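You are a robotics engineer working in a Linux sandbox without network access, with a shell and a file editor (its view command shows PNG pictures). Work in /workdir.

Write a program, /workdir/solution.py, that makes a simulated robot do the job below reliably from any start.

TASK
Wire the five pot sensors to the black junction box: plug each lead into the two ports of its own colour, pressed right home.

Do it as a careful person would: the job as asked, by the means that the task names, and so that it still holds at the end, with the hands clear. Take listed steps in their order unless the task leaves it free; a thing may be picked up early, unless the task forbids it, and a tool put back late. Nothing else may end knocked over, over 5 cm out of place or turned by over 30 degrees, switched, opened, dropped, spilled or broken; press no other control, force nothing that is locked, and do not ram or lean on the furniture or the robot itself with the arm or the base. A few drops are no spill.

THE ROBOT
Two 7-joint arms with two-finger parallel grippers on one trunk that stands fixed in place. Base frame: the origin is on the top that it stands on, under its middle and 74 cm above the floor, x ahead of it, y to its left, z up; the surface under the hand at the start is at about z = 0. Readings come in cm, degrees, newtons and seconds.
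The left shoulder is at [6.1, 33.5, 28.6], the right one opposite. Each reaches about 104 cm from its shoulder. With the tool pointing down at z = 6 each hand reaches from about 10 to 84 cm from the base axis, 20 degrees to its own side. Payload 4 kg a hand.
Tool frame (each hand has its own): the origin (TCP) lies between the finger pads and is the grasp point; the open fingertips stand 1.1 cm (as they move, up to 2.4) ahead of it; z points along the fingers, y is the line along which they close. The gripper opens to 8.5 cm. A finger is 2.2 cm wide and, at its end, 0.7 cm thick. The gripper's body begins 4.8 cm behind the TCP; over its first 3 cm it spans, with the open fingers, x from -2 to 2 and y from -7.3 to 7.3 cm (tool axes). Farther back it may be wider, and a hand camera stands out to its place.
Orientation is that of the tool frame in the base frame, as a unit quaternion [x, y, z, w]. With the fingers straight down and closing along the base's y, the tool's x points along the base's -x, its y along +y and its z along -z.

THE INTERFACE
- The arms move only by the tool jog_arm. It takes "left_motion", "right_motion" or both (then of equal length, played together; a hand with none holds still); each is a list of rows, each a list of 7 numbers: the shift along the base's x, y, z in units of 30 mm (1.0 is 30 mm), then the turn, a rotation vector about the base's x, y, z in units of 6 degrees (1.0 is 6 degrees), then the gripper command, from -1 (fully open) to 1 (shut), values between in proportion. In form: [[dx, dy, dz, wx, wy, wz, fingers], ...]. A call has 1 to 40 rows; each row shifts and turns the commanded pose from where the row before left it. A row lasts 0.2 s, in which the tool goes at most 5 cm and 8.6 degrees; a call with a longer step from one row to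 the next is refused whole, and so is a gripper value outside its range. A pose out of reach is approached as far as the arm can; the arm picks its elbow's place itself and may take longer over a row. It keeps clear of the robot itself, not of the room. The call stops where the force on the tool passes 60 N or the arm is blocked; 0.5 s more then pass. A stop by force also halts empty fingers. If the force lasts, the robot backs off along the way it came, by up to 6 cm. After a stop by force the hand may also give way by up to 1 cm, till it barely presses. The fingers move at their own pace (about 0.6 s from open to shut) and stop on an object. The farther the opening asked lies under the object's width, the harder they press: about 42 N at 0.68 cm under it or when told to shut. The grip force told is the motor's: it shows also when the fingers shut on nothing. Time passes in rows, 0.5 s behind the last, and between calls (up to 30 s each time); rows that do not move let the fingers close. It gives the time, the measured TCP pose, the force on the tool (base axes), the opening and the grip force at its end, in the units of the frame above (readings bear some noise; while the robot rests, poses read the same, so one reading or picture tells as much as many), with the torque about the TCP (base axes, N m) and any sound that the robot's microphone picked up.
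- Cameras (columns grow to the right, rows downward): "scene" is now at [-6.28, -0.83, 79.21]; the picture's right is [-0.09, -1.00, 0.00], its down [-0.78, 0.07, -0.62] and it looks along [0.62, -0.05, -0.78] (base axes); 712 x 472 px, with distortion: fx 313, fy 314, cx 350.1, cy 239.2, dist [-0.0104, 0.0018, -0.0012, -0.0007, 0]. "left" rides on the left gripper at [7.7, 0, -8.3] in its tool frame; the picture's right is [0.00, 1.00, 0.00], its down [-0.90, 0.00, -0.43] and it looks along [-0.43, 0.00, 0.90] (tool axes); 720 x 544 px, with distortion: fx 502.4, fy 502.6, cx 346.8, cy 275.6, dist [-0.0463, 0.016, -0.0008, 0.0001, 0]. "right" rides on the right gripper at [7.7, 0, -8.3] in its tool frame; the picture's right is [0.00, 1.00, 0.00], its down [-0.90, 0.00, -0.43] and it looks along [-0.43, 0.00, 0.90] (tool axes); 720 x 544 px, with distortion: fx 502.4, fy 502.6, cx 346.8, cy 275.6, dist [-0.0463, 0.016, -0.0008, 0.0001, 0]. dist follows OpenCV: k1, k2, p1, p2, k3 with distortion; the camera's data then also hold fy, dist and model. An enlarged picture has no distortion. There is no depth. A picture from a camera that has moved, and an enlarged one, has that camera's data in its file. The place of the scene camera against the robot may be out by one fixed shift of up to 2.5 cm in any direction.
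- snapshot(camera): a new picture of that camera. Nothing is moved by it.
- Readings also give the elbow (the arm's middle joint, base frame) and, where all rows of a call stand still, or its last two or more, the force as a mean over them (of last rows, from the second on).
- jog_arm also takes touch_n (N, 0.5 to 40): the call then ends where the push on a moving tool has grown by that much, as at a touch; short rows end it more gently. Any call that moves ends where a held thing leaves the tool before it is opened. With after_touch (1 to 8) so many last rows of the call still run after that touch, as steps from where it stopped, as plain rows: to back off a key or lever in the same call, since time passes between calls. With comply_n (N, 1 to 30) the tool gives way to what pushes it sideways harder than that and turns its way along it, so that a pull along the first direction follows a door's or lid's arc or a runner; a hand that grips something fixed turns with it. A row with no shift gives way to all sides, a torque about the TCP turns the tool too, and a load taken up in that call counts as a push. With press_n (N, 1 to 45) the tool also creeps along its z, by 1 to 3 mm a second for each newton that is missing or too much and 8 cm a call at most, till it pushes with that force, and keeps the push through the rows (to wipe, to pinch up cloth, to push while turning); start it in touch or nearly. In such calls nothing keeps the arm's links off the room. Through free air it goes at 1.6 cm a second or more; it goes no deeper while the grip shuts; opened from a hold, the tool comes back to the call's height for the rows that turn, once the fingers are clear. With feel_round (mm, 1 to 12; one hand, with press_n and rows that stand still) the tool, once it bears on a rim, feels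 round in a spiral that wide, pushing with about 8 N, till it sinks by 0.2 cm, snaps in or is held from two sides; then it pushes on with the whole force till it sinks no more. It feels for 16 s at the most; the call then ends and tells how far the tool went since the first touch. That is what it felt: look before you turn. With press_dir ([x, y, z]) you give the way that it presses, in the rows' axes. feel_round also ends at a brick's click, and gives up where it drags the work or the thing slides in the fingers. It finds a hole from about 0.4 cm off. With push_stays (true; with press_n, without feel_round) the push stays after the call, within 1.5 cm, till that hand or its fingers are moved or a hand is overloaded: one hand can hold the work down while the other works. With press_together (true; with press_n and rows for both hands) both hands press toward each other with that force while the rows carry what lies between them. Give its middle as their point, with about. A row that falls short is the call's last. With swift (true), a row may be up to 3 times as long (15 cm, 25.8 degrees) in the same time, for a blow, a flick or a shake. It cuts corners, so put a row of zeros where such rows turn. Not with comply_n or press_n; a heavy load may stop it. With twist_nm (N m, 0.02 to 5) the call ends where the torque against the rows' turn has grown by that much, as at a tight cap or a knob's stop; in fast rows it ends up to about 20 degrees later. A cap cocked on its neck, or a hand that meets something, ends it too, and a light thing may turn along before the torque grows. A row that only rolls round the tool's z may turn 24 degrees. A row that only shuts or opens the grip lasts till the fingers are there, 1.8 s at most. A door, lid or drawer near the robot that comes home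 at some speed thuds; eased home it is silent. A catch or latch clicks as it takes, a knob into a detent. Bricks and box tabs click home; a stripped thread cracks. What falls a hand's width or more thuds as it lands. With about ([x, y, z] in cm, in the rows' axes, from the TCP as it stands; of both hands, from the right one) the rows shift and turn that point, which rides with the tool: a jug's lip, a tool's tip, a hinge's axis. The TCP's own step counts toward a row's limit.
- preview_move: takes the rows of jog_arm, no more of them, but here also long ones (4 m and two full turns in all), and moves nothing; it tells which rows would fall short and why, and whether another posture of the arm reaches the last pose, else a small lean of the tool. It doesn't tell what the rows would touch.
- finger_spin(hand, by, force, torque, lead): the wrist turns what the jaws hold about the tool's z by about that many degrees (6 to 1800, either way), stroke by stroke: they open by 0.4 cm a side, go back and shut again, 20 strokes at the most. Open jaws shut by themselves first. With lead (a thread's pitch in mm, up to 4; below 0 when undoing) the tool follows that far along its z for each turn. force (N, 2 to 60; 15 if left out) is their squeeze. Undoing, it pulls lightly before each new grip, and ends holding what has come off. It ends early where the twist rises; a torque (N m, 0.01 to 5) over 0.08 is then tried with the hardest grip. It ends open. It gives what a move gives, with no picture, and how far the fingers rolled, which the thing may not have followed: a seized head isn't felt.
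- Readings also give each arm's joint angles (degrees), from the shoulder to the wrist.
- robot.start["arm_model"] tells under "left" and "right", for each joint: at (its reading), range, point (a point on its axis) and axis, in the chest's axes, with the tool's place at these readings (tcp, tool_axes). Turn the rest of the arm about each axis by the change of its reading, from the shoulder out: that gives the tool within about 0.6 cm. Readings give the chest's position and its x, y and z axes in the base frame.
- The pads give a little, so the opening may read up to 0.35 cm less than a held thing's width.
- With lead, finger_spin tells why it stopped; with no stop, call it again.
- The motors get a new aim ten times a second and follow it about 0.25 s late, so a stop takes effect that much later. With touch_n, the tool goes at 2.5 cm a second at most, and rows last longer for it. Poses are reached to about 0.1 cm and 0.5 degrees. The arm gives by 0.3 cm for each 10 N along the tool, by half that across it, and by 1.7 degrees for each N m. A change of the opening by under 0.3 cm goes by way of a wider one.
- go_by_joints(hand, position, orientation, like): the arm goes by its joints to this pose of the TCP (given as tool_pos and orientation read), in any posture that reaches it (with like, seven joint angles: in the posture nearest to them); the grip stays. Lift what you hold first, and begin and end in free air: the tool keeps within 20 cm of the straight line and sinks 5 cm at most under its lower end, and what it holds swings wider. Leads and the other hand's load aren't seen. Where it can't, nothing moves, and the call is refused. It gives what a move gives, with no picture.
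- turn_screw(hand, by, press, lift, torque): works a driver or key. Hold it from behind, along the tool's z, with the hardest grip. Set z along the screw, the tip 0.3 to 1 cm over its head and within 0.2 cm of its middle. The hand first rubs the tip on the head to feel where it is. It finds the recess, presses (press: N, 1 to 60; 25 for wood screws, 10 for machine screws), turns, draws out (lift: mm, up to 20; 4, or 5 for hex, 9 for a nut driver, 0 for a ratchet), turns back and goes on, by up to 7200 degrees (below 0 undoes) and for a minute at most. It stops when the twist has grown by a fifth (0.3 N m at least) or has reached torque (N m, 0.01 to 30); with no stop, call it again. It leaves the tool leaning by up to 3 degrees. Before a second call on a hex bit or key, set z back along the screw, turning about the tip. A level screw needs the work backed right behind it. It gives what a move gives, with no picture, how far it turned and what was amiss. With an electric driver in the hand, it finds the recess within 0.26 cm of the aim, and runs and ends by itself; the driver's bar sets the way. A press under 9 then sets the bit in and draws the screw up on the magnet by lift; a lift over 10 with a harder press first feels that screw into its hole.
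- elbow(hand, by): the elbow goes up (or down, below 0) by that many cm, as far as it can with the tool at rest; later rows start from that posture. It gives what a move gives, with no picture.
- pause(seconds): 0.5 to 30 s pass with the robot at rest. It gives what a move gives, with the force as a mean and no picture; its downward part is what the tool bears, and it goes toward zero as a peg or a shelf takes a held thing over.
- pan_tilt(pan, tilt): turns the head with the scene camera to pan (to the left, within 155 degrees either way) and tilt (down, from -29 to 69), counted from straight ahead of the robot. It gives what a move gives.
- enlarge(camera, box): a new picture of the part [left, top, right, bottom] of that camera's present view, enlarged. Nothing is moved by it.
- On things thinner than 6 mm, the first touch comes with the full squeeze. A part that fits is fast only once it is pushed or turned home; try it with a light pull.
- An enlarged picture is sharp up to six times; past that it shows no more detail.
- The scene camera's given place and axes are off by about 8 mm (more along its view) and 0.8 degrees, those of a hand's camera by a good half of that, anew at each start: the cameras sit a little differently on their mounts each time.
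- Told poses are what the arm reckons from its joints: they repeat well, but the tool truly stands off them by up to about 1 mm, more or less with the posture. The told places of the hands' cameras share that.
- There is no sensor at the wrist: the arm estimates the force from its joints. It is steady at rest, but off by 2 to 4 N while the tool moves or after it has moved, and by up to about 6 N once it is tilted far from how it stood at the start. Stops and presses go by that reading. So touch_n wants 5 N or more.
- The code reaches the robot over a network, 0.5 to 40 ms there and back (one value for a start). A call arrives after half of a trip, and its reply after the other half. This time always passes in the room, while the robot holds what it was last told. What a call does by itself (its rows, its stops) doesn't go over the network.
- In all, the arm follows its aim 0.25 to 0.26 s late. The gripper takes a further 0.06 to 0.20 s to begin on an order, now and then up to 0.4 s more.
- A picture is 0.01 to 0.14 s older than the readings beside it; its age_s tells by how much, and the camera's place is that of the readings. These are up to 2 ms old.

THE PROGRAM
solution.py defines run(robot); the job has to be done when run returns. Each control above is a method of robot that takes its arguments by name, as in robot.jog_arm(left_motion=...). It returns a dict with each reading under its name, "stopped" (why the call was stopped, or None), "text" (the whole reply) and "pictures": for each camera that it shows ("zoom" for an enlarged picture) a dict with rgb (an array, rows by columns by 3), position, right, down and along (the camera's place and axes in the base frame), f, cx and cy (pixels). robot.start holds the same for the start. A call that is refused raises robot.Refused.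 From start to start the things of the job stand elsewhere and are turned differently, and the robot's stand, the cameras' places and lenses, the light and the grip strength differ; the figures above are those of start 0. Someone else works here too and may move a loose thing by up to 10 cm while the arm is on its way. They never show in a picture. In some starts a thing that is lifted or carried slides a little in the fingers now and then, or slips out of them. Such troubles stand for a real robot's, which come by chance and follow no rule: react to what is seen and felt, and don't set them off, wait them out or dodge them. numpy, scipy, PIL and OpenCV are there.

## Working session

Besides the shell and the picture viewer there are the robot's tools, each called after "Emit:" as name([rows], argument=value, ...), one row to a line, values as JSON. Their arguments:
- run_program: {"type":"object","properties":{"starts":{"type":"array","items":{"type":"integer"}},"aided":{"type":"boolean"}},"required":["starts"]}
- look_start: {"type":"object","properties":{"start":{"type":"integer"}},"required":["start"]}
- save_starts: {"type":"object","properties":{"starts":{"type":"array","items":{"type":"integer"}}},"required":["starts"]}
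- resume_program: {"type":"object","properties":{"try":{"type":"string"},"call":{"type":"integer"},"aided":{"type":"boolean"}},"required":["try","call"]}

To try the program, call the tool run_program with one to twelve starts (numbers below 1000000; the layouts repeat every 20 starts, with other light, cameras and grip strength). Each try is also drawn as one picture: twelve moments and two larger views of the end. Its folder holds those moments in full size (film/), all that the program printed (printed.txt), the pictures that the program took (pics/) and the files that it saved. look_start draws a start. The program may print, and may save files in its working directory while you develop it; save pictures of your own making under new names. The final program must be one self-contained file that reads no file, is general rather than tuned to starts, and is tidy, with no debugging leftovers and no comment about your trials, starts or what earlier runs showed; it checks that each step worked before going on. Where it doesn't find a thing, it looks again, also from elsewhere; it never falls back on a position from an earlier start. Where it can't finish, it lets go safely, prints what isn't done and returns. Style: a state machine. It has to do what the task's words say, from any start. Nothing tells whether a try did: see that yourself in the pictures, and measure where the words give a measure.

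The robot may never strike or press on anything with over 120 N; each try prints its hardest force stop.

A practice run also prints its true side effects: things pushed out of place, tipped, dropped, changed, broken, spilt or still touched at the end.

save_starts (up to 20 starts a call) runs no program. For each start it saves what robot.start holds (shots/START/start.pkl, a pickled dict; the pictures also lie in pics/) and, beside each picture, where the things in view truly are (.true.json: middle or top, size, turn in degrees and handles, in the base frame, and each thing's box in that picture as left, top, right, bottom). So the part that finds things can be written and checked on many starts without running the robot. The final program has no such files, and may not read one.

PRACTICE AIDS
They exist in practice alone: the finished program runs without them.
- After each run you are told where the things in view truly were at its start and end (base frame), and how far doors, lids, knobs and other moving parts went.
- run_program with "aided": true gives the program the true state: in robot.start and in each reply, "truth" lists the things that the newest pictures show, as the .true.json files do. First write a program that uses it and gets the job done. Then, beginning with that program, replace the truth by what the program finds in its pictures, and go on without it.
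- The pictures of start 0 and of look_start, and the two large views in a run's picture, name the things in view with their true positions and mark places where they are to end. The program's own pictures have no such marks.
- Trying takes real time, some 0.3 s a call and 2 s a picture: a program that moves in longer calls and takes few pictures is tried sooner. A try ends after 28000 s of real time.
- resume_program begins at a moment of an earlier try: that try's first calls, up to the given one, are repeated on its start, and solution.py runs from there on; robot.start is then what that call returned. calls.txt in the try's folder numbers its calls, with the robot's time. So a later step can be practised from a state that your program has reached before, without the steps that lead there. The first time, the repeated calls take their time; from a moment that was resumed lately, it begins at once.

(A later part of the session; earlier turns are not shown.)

View /workdir/runs/026_start203/film.png

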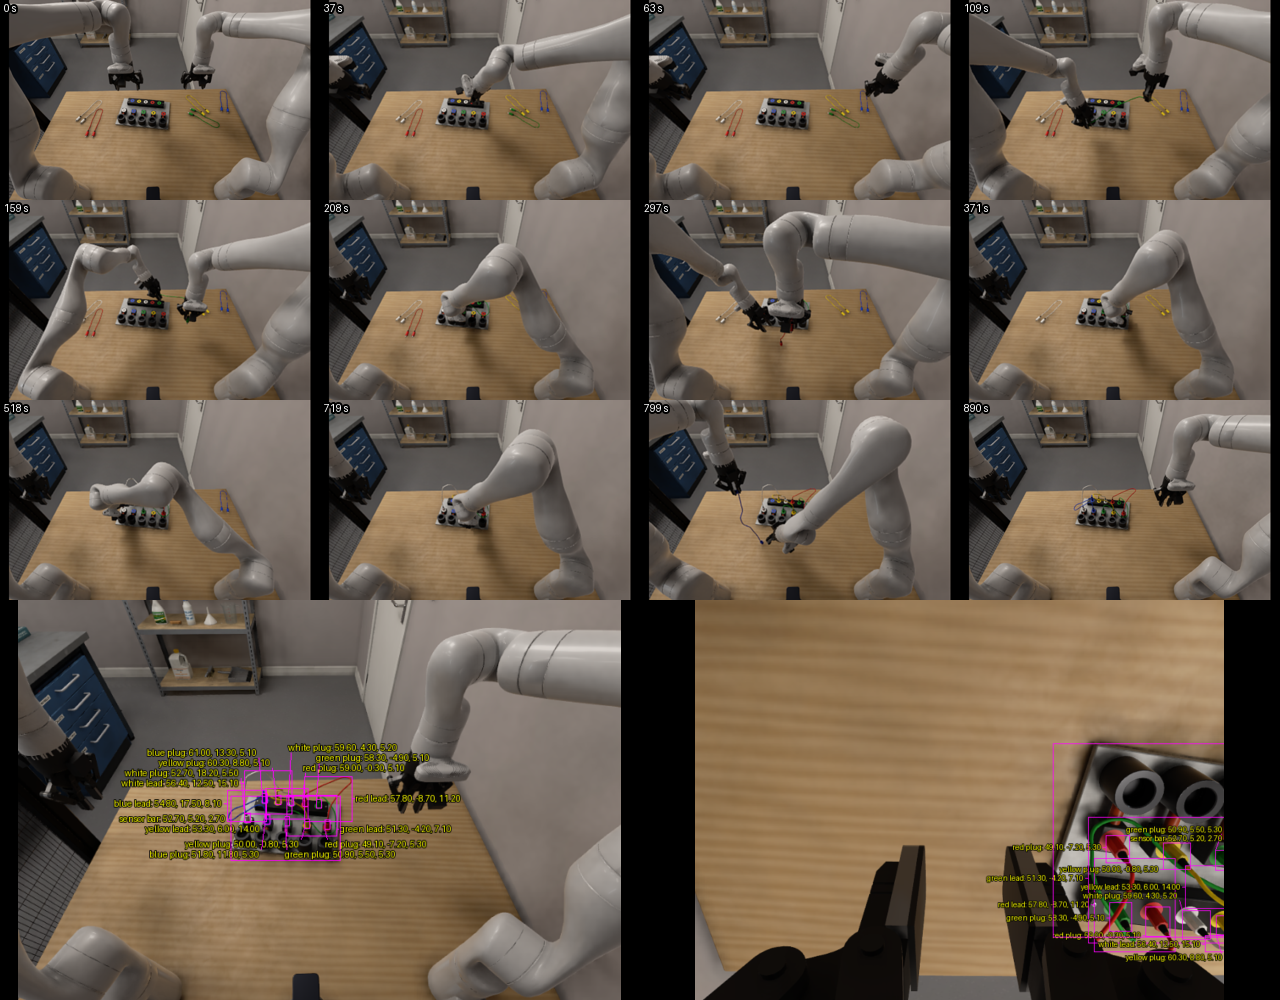

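```bash
cd /workdir && cp -r src src_v5 && wc -l src/* && cat build.sh && cat src/h_job.py
```

```text
   74 src/a_base.py
   83 src/b_kin.py
   85 src/c_rig.py
   75 src/d_view.py
   84 src/e_board.py
  235 src/e_plug.py
  156 src/f_plan.py
   91 src/g_eyes.py
  776 src/h_job.py
 1659 total
#!/bin/bash
cd /workdir
if [ "$1" = final ]; then cat src/*.py > solution.py; else cat src/*.py dev/dbg.py dev/wrap.py > solution.py; [ -n "$1" ] && sed -i "s/^LIMIT=None/LIMIT=$1/" solution.py; fi
mkdir -p /tmp/smoke; cd /tmp/smoke; python -c "import runpy;runpy.run_path('/workdir/solution.py')['run']" && python /workdir/dev/names.py


# --------------------------------------------------------------------------- the job

GRIP_TILT = 35.0
SLANT_GRIP = Plug(np.array([0.62, 0.0, 1.88]), heading(90 - GRIP_TILT)[[0, 2, 1]])
PICK_OPENING, TAKE_OPENING, RELEASE_OPENING = 2.8, 4.0, 2.6
KEEP_AZIMUTH = {"left": -100.0, "right": 0.0}
HANG_AZIMUTH = {"left": -140.0, "right": -10.0}
SPAN = 31.0
ROW = {"left": "junction box", "right": "sensor"}
PRESS = {"press_n": 24, "press_dir": [0, 0, -1]}
HOME, FLUSH, PROUD, LANDED, CROWDED = 0.8, 0.89, 0.32, 0.35, 0.3
PULL, PATIENCE = 8, 7


def is_slanted(grip):
    return angle_between(grip.axis, SLANT_GRIP.axis) < 20


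def pose_for(grip, plug, azimuth):
    """The tool's pose, heading about `azimuth`, in which a plug held by that grip lies where `plug` is."""
    R = slant(azimuth, GRIP_TILT)
    R = turned_onto(R @ grip.axis, plug.axis) @ R
    return plug.centre - R @ grip.centre, R


def backed(pose, distance):
    return pose[0] - distance * pose[1][:, 2], pose[1]


def raised(pose, height):
    return pose[0] + height * UP, pose[1]


def straightened(R):
    """The nearest tool axes with the fingers straight down."""
    return turned_onto(R[:, 2], -UP) @ R


def upright(tip):
    return Plug(tip + PIN_END * UP, -UP)


def cable_toward(grip, azimuth):
    """Tool axes with the fingers straight down in which the held plug's cable leaves toward that azimuth."""
    return slant(azimuth if grip.axis[0] > 0 else azimuth + 180, 0)


def hanging_pose(grip, spot, toward):
    """The pose from which a lead's free plug just touches the spot, with the cable leaving `toward` an azimuth."""
    rise = np.degrees(np.arcsin(grip.axis[2]))
    out, height = np.interp(rise, (0, 55), (7.7, 4.4)), np.interp(rise, (-20, 0, 55), (40.5, 39.7, 36.1))
    return spot - out * heading(toward) + height * UP, cable_toward(grip, toward)


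def standing_grasp(plug, azimuth):
    """The pose in which the fingers take a standing plug. They follow its lean only so far:
    they square it up as they shut, and the camera must stay off the table."""
    forward, sideways = (np.degrees(np.arcsin(plug.axis @ heading(azimuth + a))) for a in (0, 90))
    R = turn(heading(azimuth) * np.radians(np.clip(sideways, -10, 10))) @ slant(azimuth, GRIP_TILT + np.clip(forward, -12, 10))
    return plug.centre - R @ SLANT_GRIP.centre, R


def resting_pose(grip, spot, axes):
    """The pose with these axes in which a held plug lies just over the table, its pin at the spot."""
    plug = grip.carried((np.zeros(3), axes))
    return np.r_[(spot - PIN_END * plug.axis - plug.centre)[:2], max(2.7, 0.3 - plug.tip[2])], axes


def watch_pose(spot, azimuth):
    """The pose from which a hand looks at the spot where it is to take a standing plug."""
    return spot - 9 * heading(azimuth) + 13 * UP, slant(azimuth, 30)


def flat_grasp(plug, azimuth, pitch, roll):
    """The pose in which the fingers take a lying plug from above, their tips just off the table."""
    R = slant(azimuth, pitch)
    R = turn(heading(azimuth) * np.radians(roll)) @ R
    lowest = np.abs(R[2]) @ [1.1, PICK_OPENING / 2 + 0.7, 2.4]
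    return plug.centre + R[:, 2] * (lowest + (0.05 if pitch or roll else 0.25) - plug.centre[2]) / R[2, 2], R


class Job:
    """The state machine. The left hand serves the junction box and the right hand the sensors. A plug can
    only be pushed in from a slanted grip, which a hand takes while the other hand stands it on its pin."""

    def __init__(self, robot):
        self.rig = Planner(robot)
        self.eyes = Eyes(self.rig)
        self.names, self.stands = None, {}
        self.colour, self.azimuth = None, None
        self.held = {hand: None for hand in HANDS}
        self.seated, self.proud = set(), set()
        self.seen = {}
        self.missed, self.teases = [], 0
        self.troubles, self.failures = Counter(), Counter()
        self.inspections = 0

    def run(self):
        state = self.survey
        while state:
            try:
                state = state()
            except (Trouble, self.rig.robot.Refused) as trouble:
                print(f"{self.colour or 'board'}, {state.__name__}: {trouble}")
                self.troubles[self.colour] += 1
                self.failures[state] += 1
                if state == self.finish:
                    break
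                state = self.recover if self.troubles[self.colour] < 2 * PATIENCE else self.finish
        self.report()

    def report(self):
        missing = [f"the {colour} lead's {ROW[hand]} plug" for colour in TINTS for hand in HANDS
                   if (colour, hand) not in self.seated - self.proud]
        print("Not pressed home: " + ", ".join(missing) if missing else "All ten plugs are pressed home.")

    # ---- what is where

    def port(self, hand, colour=None):
        first = 5 if hand == "left" else 0
        return self.rig.board.ports[self.names.index(colour or self.colour, first)]

    def port_azimuth(self, hand, port):
        """The box hand leans along its row over the empty ports, and out beyond the board as far as it can.
        The sensor hand leans back over the pots, and a little to the side where its wrist would else be too straight."""
        rig, yaw = self.rig, self.rig.board.yaw

        def cost(azimuth):
            poses = (pose_for(SLANT_GRIP, upright(port + offset), azimuth) for offset in (0, self.gate(hand, azimuth)))
            return max(rig.posture(hand, pose, None, (0,))[0] for pose in poses)

        first, step = (max(yaw - 120, -118), 10) if hand == "left" else (yaw, -15)
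        return first + step * min(range(4), key=lambda k: 0.75 * k + cost(first + step * k))

    def gate(self, hand, azimuth):
        """From a port to the place, low and outside the board, by which the hand comes and goes: it then pushes
        the arches of earlier leads ahead of it, where from above it would come down into their loops."""
        return 10 * unit(SIDE[hand] * heading(self.rig.board.yaw) - heading(azimuth)) + 3.5 * UP

    def on_table(self, point):
        return self.rig.board.distance(point) > 0 and 12 < point[0] < 85 and self.rig.walls["right"] < point[1] < self.rig.walls["left"]

    def holds_plug(self, hand):
        return self.rig.grip[hand] == 1 and 1.15 < self.rig.width(hand) < 1.65

    def holders(self):
        return [hand for hand in HANDS if self.held[hand]]

    def ends(self):
        return {(self.colour, hand) for hand in HANDS}

    def anchor(self, hand):
        """Where the other end of the lead in this hand is held or plugged in; None if it is free."""
        other = OTHER[hand]
        if self.held[other]:
            return self.rig.pose(other)[0]
        return self.port(other) + 3 * UP if (self.colour, other) in self.seated else None

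    def note_plugs(self, view, colours):
        for colour in colours:
            plugs = self.eyes.sight(view, colour).lying(self.on_table)
            if len(plugs) > len(self.seen.get(colour, [])):
                self.seen[colour] = plugs

    def overviews(self, hand):
        """Poses from which the hand's camera covers its side of the table, and then the middle."""
        middle = self.rig.board.origin[1]
        y = middle + 41 * SIDE[hand]
        aims = ((57, y, -22), (40, y, -15), (28, middle / 2 + 10 * SIDE[hand], -5), (60, middle + 14 * SIDE[hand], -25))
        return [self.eyes.aimed(hand, slant(180, tilt), np.array([x, y, 0]), 44) for x, y, tilt in aims]

    def choose_stand(self, taker):
        """A spot before the board where the taker can get at a standing plug, and the azimuth it comes from.
        The spots lie well to the left, which keeps the right elbow off the wall."""
        giver, rig, options = OTHER[taker], self.rig, []
        ys, azimuths = ((6, 2, -2), (-105, -120, -90)) if taker == "left" else ((16, 20, 12, 8), (40, 50, 30))
        for (i, x), (j, y), (k, azimuth) in product(enumerate((31, 28, 34)), enumerate(ys), enumerate(azimuths)):
            spot = np.array([x, y, 0.0])
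            cost = 0.8 * (i + k) + 1.5 * j + 2 * max(8 - rig.board.distance(spot), 0)
            if cost < min([option[0] for option in options], default=np.inf):
                cost += rig.posture(taker, watch_pose(spot, azimuth))[0] / 2
                taking, q = rig.posture(taker, pose_for(SLANT_GRIP, upright(spot), azimuth))
                if q is not None and cost < np.inf:
                    hang = raised(hanging_pose(Plug(UP, -heading(0)), spot, azimuth + 180), 4)
                    options.append((cost + taking + rig.posture(giver, hang, rig.balls(taker, q))[0], spot, azimuth))
        if not options:
            raise Trouble("no room before the board")
        return min(options, key=lambda option: option[0])[1:]

    def park(self, hand):
        """Take an empty hand out of the other arm's way."""
        place = [40.0, min(48, self.rig.walls["left"] - 17), 30] if hand == "left" else [36.0, -24, 30]
        self.rig.travel(hand, (np.array(place), slant(KEEP_AZIMUTH[hand], 0)), swivels=(20,) if hand == "left" else SWIVELS)

    # ---- states

    def survey(self):
        rig, eyes = self.rig, self.eyes
        rig.board, match = PortMap(eyes.snapshot("scene")).best()
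        rig.walls = {hand: SIDE[hand] * max(SIDE[hand] * rig.board.origin[1] + 58, 43) for hand in HANDS}
        rig.set_both_fingers(TAKE_OPENING)
        rig.travel("right", (np.array([36.0, -24, 28]), slant(-60, 0)))
        if match < 0.3:
            rig.travel("left", (np.array([36.0, 34, 28]), slant(60, 0)))
            raise Trouble("the board does not show")
        eyes.discs.clear()
        wide = []
        for hand in HANDS:
            self.study_board(hand)
            first, second = self.overviews(hand)[:2]
            rig.travel(hand, first)
            wide.append(eyes.snapshot(hand))
            rig.glide({hand: [second]})
            wide.append(eyes.snapshot(hand))
            edge, clearness = table_edge(wide[-1], SIDE[hand])
            if clearness > 0.15:
                rig.walls[hand] = edge + SIDE[hand]
        names = eyes.name_ports()
        for view in wide:
            self.note_plugs(view, TINTS)
        self.stands = {hand: self.choose_stand(hand) for hand in HANDS}
        self.names = names
        return self.next_lead

    def study_board(self, hand):
        """Find the board exactly, and with it how the hand's camera sits, from far and from near."""
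        rig, eyes = self.rig, self.eyes
        middle = rig.board.ports.mean(0)
        outward = bearing(middle - rig.arm[hand].points[1]) + 180
        views = []
        for tilt, roll in ((30, 70), (15, 0), (30, -70))[::SIDE[hand]]:
            axes = slant(outward, -tilt) @ turn(UP * np.radians(roll))
            rig.travel(hand, eyes.aimed(hand, axes, middle, 35 + 2 * self.troubles[None]))
            views.append(eyes.snapshot(hand))
        maps = [PortMap(view) for view in views]
        rig.board, match = max((ports.best() for ports in maps), key=lambda found: found[1])
        if match < 0.3:
            raise Trouble(f"the board does not show to the {hand} hand")
        for view, ports in zip(views, maps):
            eyes.note_discs(view, ports.best(rig.board)[0])
        rig.board = eyes.calibrate(hand, rig.board)
        port = rig.board.ports[6 if hand == "left" else 2]
        near = pose_for(SLANT_GRIP, upright(port), self.port_azimuth(hand, port))
        rig.travel(hand, backed(near, 15))
        eyes.note_discs(eyes.snapshot(hand), rig.board)
        rig.glide({hand: [backed(near, 3)]})
        eyes.note_discs(eyes.snapshot(hand), rig.board)
        rig.glide({hand: [backed(near, 15)]})
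        rig.board = eyes.calibrate(hand, rig.board)

    def next_lead(self):
        """The box's ports are filled from right to left, so that the box hand has no plug in its way."""
        self.missed, self.teases = [], 0
        self.failures.clear()
        for self.colour in self.names[5:]:
            if self.troubles[self.colour] < PATIENCE and not self.ends() <= self.seated - self.proud:
                return self.decide
        self.colour = None
        return self.inspect if self.inspections < 3 else self.finish

    def decide(self):
        holders, seated = self.holders(), self.ends() & self.seated
        if self.troubles[self.colour] >= PATIENCE or max(self.failures.values(), default=0) >= 2 and holders:
            return self.set_down if holders else self.next_lead
        if not holders:
            if len(seated) == 2 and not seated & self.proud:
                return self.next_lead
            return self.regrip if seated else self.pick_up
        if len(holders) + len(seated) == 1:
            return self.hand_over
        if not all(is_slanted(self.held[hand]) for hand in holders):
            return self.lay_down
        return self.carry_to_port

    def search(self):
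        rig = self.rig
        self.seen.pop(self.colour, None)
        for hand in HANDS:
            self.park(OTHER[hand])
            for pose in self.overviews(hand):
                if rig.posture(hand, pose, rig.other_balls(hand))[1] is not None:
                    rig.travel(hand, pose)
                    self.note_plugs(self.eyes.snapshot(hand), [self.colour])
                if self.seen.get(self.colour):
                    return self.pick_up
        raise Trouble("the lead is not to be seen")

    def best_grasp(self, hand, plugs, sight=None):
        """The plug that is easiest to take, and the pose for it. One whose cable runs under another lead
        would lift that with it."""
        rig, best = self.rig, (np.inf, None, None)
        for plug in plugs:
            base = 3 * self.misses(plug) + 0.05 * np.linalg.norm(plug.centre - rig.pose(hand)[0])
            if sight:
                base += 12 * min(sight.clutter(plug), CROWDED + sight.crowding(plug, (1.5, 3.6), (0.6, 1.5)) / 2)
                base += 0.4 * max(20 - sight.free_length(plug), 0)
            for flip, pitch, roll in product((0, 180), (0, 14, -14), (0, 9, -9)):
                cost = base + 0.012 * flip + 0.25 * abs(pitch) + 0.5 * abs(roll)
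                if cost < best[0]:
                    pose = flat_grasp(plug, bearing(plug.axis) + flip, pitch, roll)
                    cost += rig.posture(hand, pose, swivels=(0, 15 * -SIDE[hand]))[0]
                    if cost < best[0] and rig.posture(hand, raised(pose, 11))[1] is not None:
                        best = (cost, plug, pose)
< truncated lines 321-490 >
...elf):
        """The hand with the poorer grip lays its plug between the stands, to take it anew from its own."""
        rig = self.rig
        hand = max(HANDS, key=lambda h: angle_between(self.held[h].axis, SLANT_GRIP.axis))
        keeper, spot = OTHER[hand], np.mean([spot for spot, _ in self.stands.values()], axis=0)
        toward = 85 * SIDE[keeper]
        down = resting_pose(self.held[hand], spot, cable_toward(self.held[hand], toward))
        aside = rig.facing(keeper, spot + SPAN * heading(toward) + 14 * UP, toward + 180)
        rig.swing(keeper, {hand: raised(down, 10), keeper: raised(aside, 3)})
        rig.glide({hand: [down], keeper: [aside]}, speed=8)
        self.held[hand] = None
        rig.set_fingers(hand, TAKE_OPENING)
        rig.glide({hand: [raised(down, 7), (down[0] + [0, 4 * SIDE[hand], 14], down[1])]})
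        return self.decide

    def port_pose(self, hand, offset):
        """The pose that has the tip of the hand's plug at that offset from its port."""
        return pose_for(self.held[hand] or SLANT_GRIP, upright(self.port(hand) + offset), self.azimuth)

    def gate_pose(self, hand):
        return self.port_pose(hand, self.gate(hand, self.azimuth))

    def lookout(self, hand):
        """The pose, clear of the arches, from which the hand looks at the board and goes down to its gate."""
        board = self.rig.board
        if hand == "right":
            return raised(self.gate_pose(hand), 11)
        return board.origin + board.axes @ [9, 19, 31], slant(max(board.yaw - 90, -100), 20)

    def following(self, pose, offset):
        """Goals for both hands: the left at that pose, the right with the lead's other plug a span away."""
        return {"left": pose, "right": self.rig.facing("right", pose[0] + (SPAN - 2) * unit(offset), 15)}

    def tip_height(self, hand):
        return (self.held[hand].carried(self.rig.pose(hand)).tip - self.port(hand))[2]

    def carry_to_port(self):
        rig = self.rig
        hand, both = self.holders()[0], all(self.held.values())
        self.azimuth = self.port_azimuth(hand, self.port(hand))
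        here, lookout = rig.pose(hand), self.lookout(hand)
        if both:
            p, R = blend(here, lookout, 0.3)
            rig.swing(hand, self.following((np.r_[p[:2], lookout[0][2]], R), (-3, -9, 1)), self.following(lookout, (-7, -7, 1)))
        else:
            rig.travel(hand, lookout, anchor=self.anchor(hand))
        self.check_grip(hand)
        rig.clutter = ARCH_HEIGHT
        if self.track_board(self.eyes.snapshot(hand)):
            return self.carry_to_port
        gate, over = self.gate_pose(hand), self.port_pose(hand, 2 * UP)
        if both:
            rig.swing(hand, self.following(gate, (-8, -5, 4)), self.following(over, (-8, -4.5, 3.5)), speed=14)
        else:
            rig.glide({hand: [gate, over]}, speed=14)
        return self.push_in

    def track_board(self, view):
        """Follow the board if it has been moved; returns whether it had."""
        layers = {colour: self.eyes.sight(view, colour).coloured for colour in TINTS}
        ports = PortMap(view, [layers[name] for name in self.names])
        board, match = ports.best()
        moved = match > 0.12 and ports.match(self.rig.board) < 0.5 * match
        if moved:
            self.rig.board = board
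            self.stands = {hand: self.choose_stand(hand) for hand in HANDS}
        return moved

    def line_up(self, hand):
        """Correct the port's place by its disc, and the grip if the plug has slid in the fingers."""
        board, grip = self.rig.board, self.held[hand]
        view = self.eyes.close_up(hand, self.port(hand) + 3 * UP, 5.5)
        lag = self.eyes.sight(view, self.colour).lag(grip.carried(self.rig.pose(hand)))
        if lag is not None and abs(lag) > 0.45:
            self.held[hand] = Plug(grip.centre - lag * grip.axis, grip.axis)
        centre = disc_centre(view, self.port(hand), 0.8)
        if centre is not None:
            self.rig.board = Board(*(board.origin + centre - self.port(hand))[:2], board.yaw)

    def sweep_port(self, hand, aim, start):
        """Touch down beside the hole and circle it, to push any cable off; returns the height of the touch."""
        rig = self.rig
        beside = aim + 0.95 * heading(start)
        rig.glide({hand: [self.port_pose(hand, beside + 0.8 * UP)]}, speed=5)
        rig.move({hand: [self.port_pose(hand, beside - 0.6 * UP)]}, speed=1.2, touch_n=6)
        level = self.tip_height(hand)
        over = aim + (level + 0.08) * UP
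        circle = [self.port_pose(hand, over + 1.2 * heading(start + angle)) for angle in range(0, 391, 30)]
        rig.move({hand: circle + [self.port_pose(hand, over)]}, speed=3, touch_n=12)
        rig.glide({hand: [self.port_pose(hand, over + 0.05 * UP)]}, speed=3)
        return level

    def rock(self, hand, degrees):
        """Lean the plug about its pin while pressing."""
        p, R = self.rig.pose(hand)
        pivot = self.held[hand].carried((p, R)).tip + 0.4 * UP
        lean = turn(heading(self.azimuth + 90) * np.radians(degrees))
        self.rig.move({hand: [(pivot + lean @ (p - pivot), lean @ R)]}, spin=8, **PRESS)

    def square_up(self, hand):
        """A plug that has turned in the fingers jams half way. Its pin is in the hole, which tells how far it
        has turned: lean the hand by as much."""
        pose, ahead = self.rig.pose(hand), heading(self.azimuth)
        plug = self.held[hand].carried(pose)
        shift = (self.port(hand) - plug.tip) * [1, 1, 0]
        sine = plug.axis @ ahead + shift @ ahead / PIN_END
        lean = np.clip(np.degrees(np.arcsin(np.clip(sine, -1, 1))), -16, 20)
        axis = turn(heading(self.azimuth + 90) * np.radians(-lean)) @ -UP
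        self.held[hand] = Plug(plug.tip + shift - PIN_END * axis, axis).seen_from(pose)
        self.rock(hand, lean)

    def push_in(self):
        rig = self.rig
        hand = self.holders()[0]
        for ahead, side in ((0, 90), (0, -90), (0.7, 90), (-0.7, -90)):
            self.line_up(hand)
            level = self.sweep_port(hand, ahead * heading(self.azimuth), self.azimuth + side)
            depth = lambda: level - self.tip_height(hand)
            self.check_grip(hand)
            rig.stay(hand, 3, feel_round=5, **PRESS)
            if 0.25 < depth() < FLUSH:
                self.square_up(hand)
            for lean in (-7, 14, -7):
                if 0.25 < depth() < FLUSH:
                    self.rock(hand, lean)
            if depth() >= HOME:
                return self.let_go
            rig.glide({hand: [raised(rig.pose(hand), 2 - self.tip_height(hand))]}, speed=4)
        raise Trouble(f"the plug does not go into the {ROW[hand]} port")

    def plug_lag(self, eye, hand, colour):
        """How far the plug stands off its port, as that camera sees it: infinite if the port's black socket
        shows bare, None if they are hidden."""
        port = self.port(hand, colour)
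        sight = self.eyes.sight(self.eyes.close_up(eye, port + 2 * UP, 4), colour)
        port = disc_centre(sight.view, port, 0.6, least=0.45)
        if port is None:
            return None
        socket, disc = (np.median(sight.view.sample(port + r * ring(24)).max(-1)) for r in (0.48, 0.95))
        inner, outer = (sight.view.sample(port + r * ring(24), sight.coloured).mean() for r in (0.48, 0.95))
        if socket < 0.45 * disc and inner < 0.5 and outer > 0.8:
            return np.inf
        if colour == "white":
            sight.coloured = 1 - sight.black
        return sight.lag(Plug(port + BODY_END * UP, -UP))

    def note_lag(self, end, lag):
        if lag == np.inf:
            self.seated.discard(end)
        elif lag is not None and lag > PROUD:
            self.proud.add(end)

    def let_go(self):
        rig = self.rig
        hand = self.holders()[0]
        self.check_grip(hand)
        self.held[hand] = None
        self.seated.add((self.colour, hand))
        self.failures.clear()
        rig.set_fingers(hand, RELEASE_OPENING)
        home = rig.pose(hand)
        rig.glide({hand: [backed(home, 5)]}, speed=10)
        self.note_lag((self.colour, hand), self.plug_lag(hand, hand, self.colour))
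        self.withdraw(hand)
        if (self.colour, hand) not in self.seated:
            raise Trouble(f"the plug has not stayed in the {ROW[hand]} port")
        if hand == "left":
            self.park(hand)
        return self.decide

    def withdraw(self, hand):
        """Leave the board by the gate. A pull tells that a loop of cable has caught on the hand: then go back
        and try over the board, with the fingers straight down so that the loop slides off."""
        rig, (p, R) = self.rig, self.rig.pose(hand)
        gate = np.r_[self.gate_pose(hand)[0][:2], p[2]], R
        ways = [[gate, blend(gate, self.lookout(hand), 1 if hand == "right" else 0.7)]]
        across = ((p - rig.board.origin) @ rig.board.axes)[1]
        for place in ([2.6, across / 2], [2.6 - 7 * SIDE[hand], across], [2.6, across - 9], [2.6, across + 9]):
            top = rig.board.origin + rig.board.axes @ [*place, 27]
            tops = (blend((top, straightened(R)), (top, R), s) for s in (0, 0.25, 0.5, 0.75))
            ways += [[(np.r_[top[:2], p[2] + 4], axes), (top, axes)] for top, axes in tops
                     if rig.posture(hand, (top, axes), None, (0,))[0] < 3][:1]
        for way in ways:
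            if not rig.move({hand: way}, speed=3, spin=10, touch_n=PULL):
                return
            rig.glide({hand: [(p, R)]}, speed=8)
        raise Trouble(f"a lead has caught on the {hand} hand")

    def regrip(self):
        """Take hold of a plug in its port: to press it home if it stands proud or leans, or to draw it out if
        the other plug is loose, since the lead then has to go through the hands anew."""
        rig = self.rig
        end = min(self.ends() & self.proud or self.ends() & self.seated)
        hand = end[1]
        self.troubles[self.colour] += 1
        self.azimuth = self.port_azimuth(hand, self.port(hand))
        self.park(OTHER[hand])
        rig.set_fingers(hand, PICK_OPENING)
        rig.travel(hand, self.lookout(hand))
        if self.track_board(self.eyes.snapshot(hand)):
            return self.regrip
        rig.glide({hand: [self.gate_pose(hand), backed(self.port_pose(hand, -UP), 5)]}, speed=14)
        lag = self.plug_lag(hand, hand, self.colour)
        self.proud.discard(end)
        if lag == np.inf or lag is not None and lag < PROUD and self.ends() <= self.seated:
            self.note_lag(end, lag)
            self.withdraw(hand)
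            return self.decide
        depth = (PIN_END - BODY_END - np.clip(lag or 0, 0, 1)) * UP
        rig.glide({hand: [self.port_pose(hand, -depth)]}, speed=6)
        self.take(hand, upright(self.port(hand) - depth))
        if self.ends() <= self.seated:
            height = self.tip_height(hand)
            for lean in (0, 5, -10, 5):
                self.rock(hand, lean)
            if lag is not None and height - self.tip_height(hand) < 0.12:
                self.rock(hand, -min(20 * lag, 9))
            return self.let_go
        self.seated.discard(end)
        rig.glide({hand: [self.port_pose(hand, 2 * UP)]}, speed=3)
        rig.glide({hand: [backed(rig.pose(hand), 4)]})
        self.withdraw(hand)
        return self.recover

    def recover(self):
        """Take stock of what the hands still hold, and bring them to where the next step can begin."""
        rig = self.rig
        rig.call("pause", seconds=1)
        for hand in HANDS:
            if not (self.held[hand] and self.holds_plug(hand)):
                self.held[hand] = None
                rig.set_fingers(hand, PICK_OPENING)
            pose = rig.pose(hand)
            if pose[0][2] < 15:
                clear = backed(raised(pose, 2 if self.held[hand] else 0), 6)
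                rig.move({hand: [raised(pose, 2 if self.held[hand] else 0), clear,
                                 raised(clear, max(17 - clear[0][2], 0))]}, speed=10)
        if not self.names:
            return self.survey if self.troubles[None] < 3 else self.finish
        if not self.colour:
            return self.next_lead
        holders = self.holders()
        if len(holders) == 1:
            self.park(OTHER[holders[0]])
            if self.anchor(holders[0]) is None and rig.pose(holders[0])[0][2] < 35:
                self.lift(holders[0])
        return self.decide

    def lift(self, hand):
        """Raise a lead on the hand's own side till its free end hangs clear."""
        p, R = self.rig.pose(hand)
        R = straightened(R)
        self.rig.glide({hand: [(np.array([min(p[0], 45), p[1], 40]), R), (np.array([33, 28 * SIDE[hand], 43.5]), R)]},
                       speed=12)

    def set_down(self):
        """Lay what the hands hold on the table before the board."""
        rig = self.rig
        self.failures.clear()
        holders, downs = self.holders(), {}
        across = SPAN / 2 if len(holders) == 2 else 6
        for hand in holders:
            R = slant(KEEP_AZIMUTH[hand], 0) if is_slanted(self.held[hand]) else rig.pose(hand)[1]
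            downs[hand] = resting_pose(self.held[hand], rig.board.origin + rig.board.axes @ [-17, across * SIDE[hand], 0], R)
        above = {hand: raised(down, np.clip(rig.pose(hand)[0][2], 16, 26)) for hand, down in downs.items()}
        if len(holders) == 2:
            rig.swing("left", above, speed=12)
        rig.glide({hand: [above[hand], raised(down, 2)] for hand, down in downs.items()}, speed=12)
        rig.move({hand: [down] for hand, down in downs.items()}, speed=4)
        self.held = {hand: None for hand in HANDS}
        rig.set_both_fingers(TAKE_OPENING)
        rig.glide({hand: [raised(down, 16)] for hand, down in downs.items()})
        return self.decide

    def inspect(self):
        """Look at every plug once more, since later leads may have tugged at it."""
        rig = self.rig
        self.inspections += 1
        lags = {end: [] for end in self.seated}
        doubtful = lambda: sorted(end for end in lags if min(lags[end], default=np.inf) > PROUD)
        for eye, swing in (("right", -10), ("left", -60)):
            if doubtful():
                self.park(OTHER[eye])
                middle = upright(rig.board.ports.mean(0))
                rig.travel(eye, backed(pose_for(SLANT_GRIP, middle, rig.board.yaw + swing), 25))
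                self.track_board(self.eyes.snapshot(eye))
            for colour, hand in doubtful():
                lag = self.plug_lag(eye, hand, colour)
                lags[colour, hand] += [] if lag is None else [lag]
        for end in doubtful():
            self.note_lag(end, min(lags[end], default=None))
        return self.next_lead if any(lags[end] for end in doubtful()) else self.finish

    def finish(self):
        if self.holders():
            self.set_down()
        for hand in HANDS:
            self.park(hand)


def run(robot):
    Job(robot).run()
```

```bash
cd /workdir && sed -n 258,432p src/h_job.py
```

```text
            if self.troubles[self.colour] < PATIENCE and not self.ends() <= self.seated - self.proud:
                return self.decide
        self.colour = None
        return self.inspect if self.inspections < 3 else self.finish

    def decide(self):
        holders, seated = self.holders(), self.ends() & self.seated
        if self.troubles[self.colour] >= PATIENCE or max(self.failures.values(), default=0) >= 2 and holders:
            return self.set_down if holders else self.next_lead
        if not holders:
            if len(seated) == 2 and not seated & self.proud:
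                return self.next_lead
            return self.regrip if seated else self.pick_up
        if len(holders) + len(seated) == 1:
            return self.hand_over
        if not all(is_slanted(self.held[hand]) for hand in holders):
            return self.lay_down
        return self.carry_to_port

    def search(self):
        rig = self.rig
        self.seen.pop(self.colour, None)
        for hand in HANDS:
            self.park(OTHER[hand])
            for pose in self.overviews(hand):
                if rig.posture(hand, pose, rig.other_balls(hand))[1] is not None:
                    rig.travel(hand, pose)
                    self.note_plugs(self.eyes.snapshot(hand), [self.colour])
                if self.seen.get(self.colour):
                    return self.pick_up
        raise Trouble("the lead is not to be seen")

    def best_grasp(self, hand, plugs, sight=None):
        """The plug that is easiest to take, and the pose for it. One whose cable runs under another lead
        would lift that with it."""
        rig, best = self.rig, (np.inf, None, None)
        for plug in plugs:
            base = 3 * self.misses(plug) + 0.05 * np.linalg.norm(plug.centre - rig.pose(hand)[0])
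            if sight:
                base += 12 * min(sight.clutter(plug), CROWDED + sight.crowding(plug, (1.5, 3.6), (0.6, 1.5)) / 2)
                base += 0.4 * max(20 - sight.free_length(plug), 0)
            for flip, pitch, roll in product((0, 180), (0, 14, -14), (0, 9, -9)):
                cost = base + 0.012 * flip + 0.25 * abs(pitch) + 0.5 * abs(roll)
                if cost < best[0]:
                    pose = flat_grasp(plug, bearing(plug.axis) + flip, pitch, roll)
                    cost += rig.posture(hand, pose, swivels=(0, 15 * -SIDE[hand]))[0]
                    if cost < best[0] and rig.posture(hand, raised(pose, 11))[1] is not None:
                        best = (cost, plug, pose)
        if best[1] is None:
            raise Trouble("no plug of the lead is within reach")
        return best[1:]

    def misses(self, plug):
        return sum(np.linalg.norm(plug.centre - place) < 1.5 for place in self.missed)

    def look_over(self, hand, plug, grasp):
        """A sight of the whole lead from above."""
        rig = self.rig
        poses = [self.eyes.aimed(hand, grasp[1], plug.centre - reach * plug.axis, far)
                 for reach, far in ((7, 36), (3, 32))] + [raised(grasp, 20)]
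        clear = [pose for pose in poses if rig.posture(hand, pose, rig.other_balls(hand))[0] < 6]
        rig.travel(hand, clear[0] if clear else raised(grasp, 11))
        return self.eyes.sight(self.eyes.snapshot(hand), self.colour)

    def pick_up(self):
        rig, eyes = self.rig, self.eyes
        if not self.seen.get(self.colour):
            return self.search
        plugs = self.seen[self.colour]
        hand = "left" if plugs[0].centre[1] > rig.board.origin[1] / 2 else "right"
        rig.set_fingers(hand, PICK_OPENING)
        plug, grasp = self.best_grasp(hand, plugs)
        if rig.posture(hand, raised(grasp, 6), rig.other_balls(hand))[0] > rig.posture(hand, raised(grasp, 6))[0]:
            self.park(OTHER[hand])
        wide = self.look_over(hand, plug, grasp)
        self.seen[self.colour] = wide.lying(self.on_table)
        if not self.seen[self.colour]:
            return self.search
        plug, grasp = self.best_grasp(hand, self.seen[self.colour], wide)
        rig.travel(hand, raised(grasp, 6), near=(28, 25))
        sight = eyes.sight(eyes.close_up(hand, plug.centre, 4), self.colour)
        close = sight.lying(lambda point: np.linalg.norm(point - plug.centre) < 1.5)
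        if not close:
            self.missed.append(plug.centre)
            raise Trouble("the plug is not where it was")
        plug, grasp = close[0], (grasp[0] + close[0].centre - plug.centre, grasp[1])
        if self.teases < 3 and (sight.clutter(plug) > CROWDED + 0.1 * self.teases or self.misses(plug) > self.teases):
            return self.tease(hand, plug, grasp, wide)
        self.missed.append(plug.centre)
        self.come_down(hand, grasp)
        self.take(hand, plug)
        self.seen.pop(self.colour)
        p, R = rig.pose(hand)
        y = np.clip(p[1] if hand == "right" else max(p[1], 38), rig.walls["right"] + 15, rig.walls["left"] - 15)
        rig.glide({hand: [(p + 8 * UP, R), (np.array([min(p[0], 47), y, 33]), R), (np.array([33, y, 43.5]), R)]},
                  speed=14)
        return self.decide

    def come_down(self, hand, grasp):
        self.rig.glide({hand: [raised(grasp, 3), grasp]}, speed=8)
        if self.rig.pose(hand)[0][2] > grasp[0][2] + 0.3:
            raise Trouble("a finger came down on something")

    def tease(self, hand, plug, grasp, sight):
        """Draw a crowded plug by its pin onto bare table."""
        rig = self.rig
        self.teases += 1
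        p, R = grasp[0] + 2.55 * plug.axis, grasp[1]
        patch = plug.centre + level_grid((-3, -3), (3.1, 3.1), 0.3, -0.5)
        room = lambda way: sight.view.sample(patch + way, sight.wood).mean() + 0.005 * way @ plug.axis
        ways = [6 * heading(bearing(plug.axis) + angle) for angle in range(-90, 91, 30)]
        way = max((way for way in ways if rig.posture(hand, (p + way, R))[1] is not None), key=room, default=None)
        if way is None or rig.posture(hand, (p, R))[1] is None:
            self.teases = 3
            return self.pick_up
        rig.set_fingers(hand, 1.5)
        self.come_down(hand, (p, R))
        rig.set_fingers(hand, 0)
        rig.glide({hand: [(p + 1.5 * UP, R), (p + way + 1.5 * UP, R), (p + way + 0.1 * UP, R)]}, speed=6)
        rig.set_fingers(hand, PICK_OPENING)
        rig.glide({hand: [(p + way + 9 * UP, R)]})
        self.seen[self.colour] = [Plug(plug.centre + way, plug.axis)]
        return self.pick_up

    def standing_plug(self, taker, good):
        """The plug at the taker's stand; None if it does not show or is not still. The third and nearest
        look is only for a plug that stands `good`, since the hand might else touch its cable."""
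        rig, eyes = self.rig, self.eyes
        spot, azimuth = self.stands[taker]
        plug, places, plugs = upright(spot), [], []
        for radius, back, aside in ((9, None, None), (5, 9, 6), (4.5, 5, 0)):
            if plugs:
                p, R = backed(pose_for(SLANT_GRIP, upright(plug.tip * [1, 1, 0]), azimuth), back)
                rig.glide({taker: [(p + aside * heading(azimuth + 90 * SIDE[taker]), R)]})
            view = eyes.close_up(taker, plug.centre, radius)
            plug = eyes.sight(view, self.colour).standing(plug.centre)
            places, plugs = places + [view.position], plugs + [plug]
            if plug and len(plugs) > 1:
                plug = triangulate(places, plugs)
            if not plug or not -1 < plug.tip[2] < 6:
                return None
            if len(plugs) == 2 and (plug.tip[2] > 2 * LANDED or not good(plug)):
                return plug
        ray = plug.centre - places[-1]
        return plug if plug.tip[2] > LANDED else Plug(plug.centre - ray * plug.tip[2] / ray[2], plug.axis)

    def stand_up(self, giver, hang):
        """Land the free plug on its pin, and draw its cable away from the taker till it stands upright."""
        rig, taker = self.rig, OTHER[giver]
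        spot, azimuth = self.stands[taker]
        ahead = heading(azimuth)
        draw, depth = (8 if is_slanted(self.held[giver]) else 3) * ahead, 0.8
        rig.glide({giver: [raised(hang, 0.8)]}, speed=3)
        rig.glide({giver: [raised(hang, -depth)]}, speed=0.8)
        for attempt in range(9):
            if attempt:
                rig.glide({taker: [watch_pose(spot, azimuth)]})
            rig.glide({giver: [(hang[0] + draw - (depth + draw @ draw / 70) * UP, hang[1])]}, speed=2.5)
            rig.stay(giver, 3)
            self.check_grip(giver)
            good = lambda plug: plug.axis @ ahead < 0.12 + 0.03 * attempt and angle_between(plug.axis, -UP) < 18 + 2 * attempt
            plug = self.standing_plug(taker, good)
            if not plug:
                depth += 0.6
            elif plug.tip[2] > (LANDED if good(plug) else 2 * LANDED):
                depth += plug.tip[2] + 0.2
            elif not good(plug):
                lean = plug.axis * [1, 1, 0]
                draw = capped(draw + capped(25 * lean + ahead, 7), 15)
                depth -= 6 * lean @ lean
            else:
                return plug
        raise Trouble("the free plug does not stand still on its pin")

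    def hand_over(self):
```

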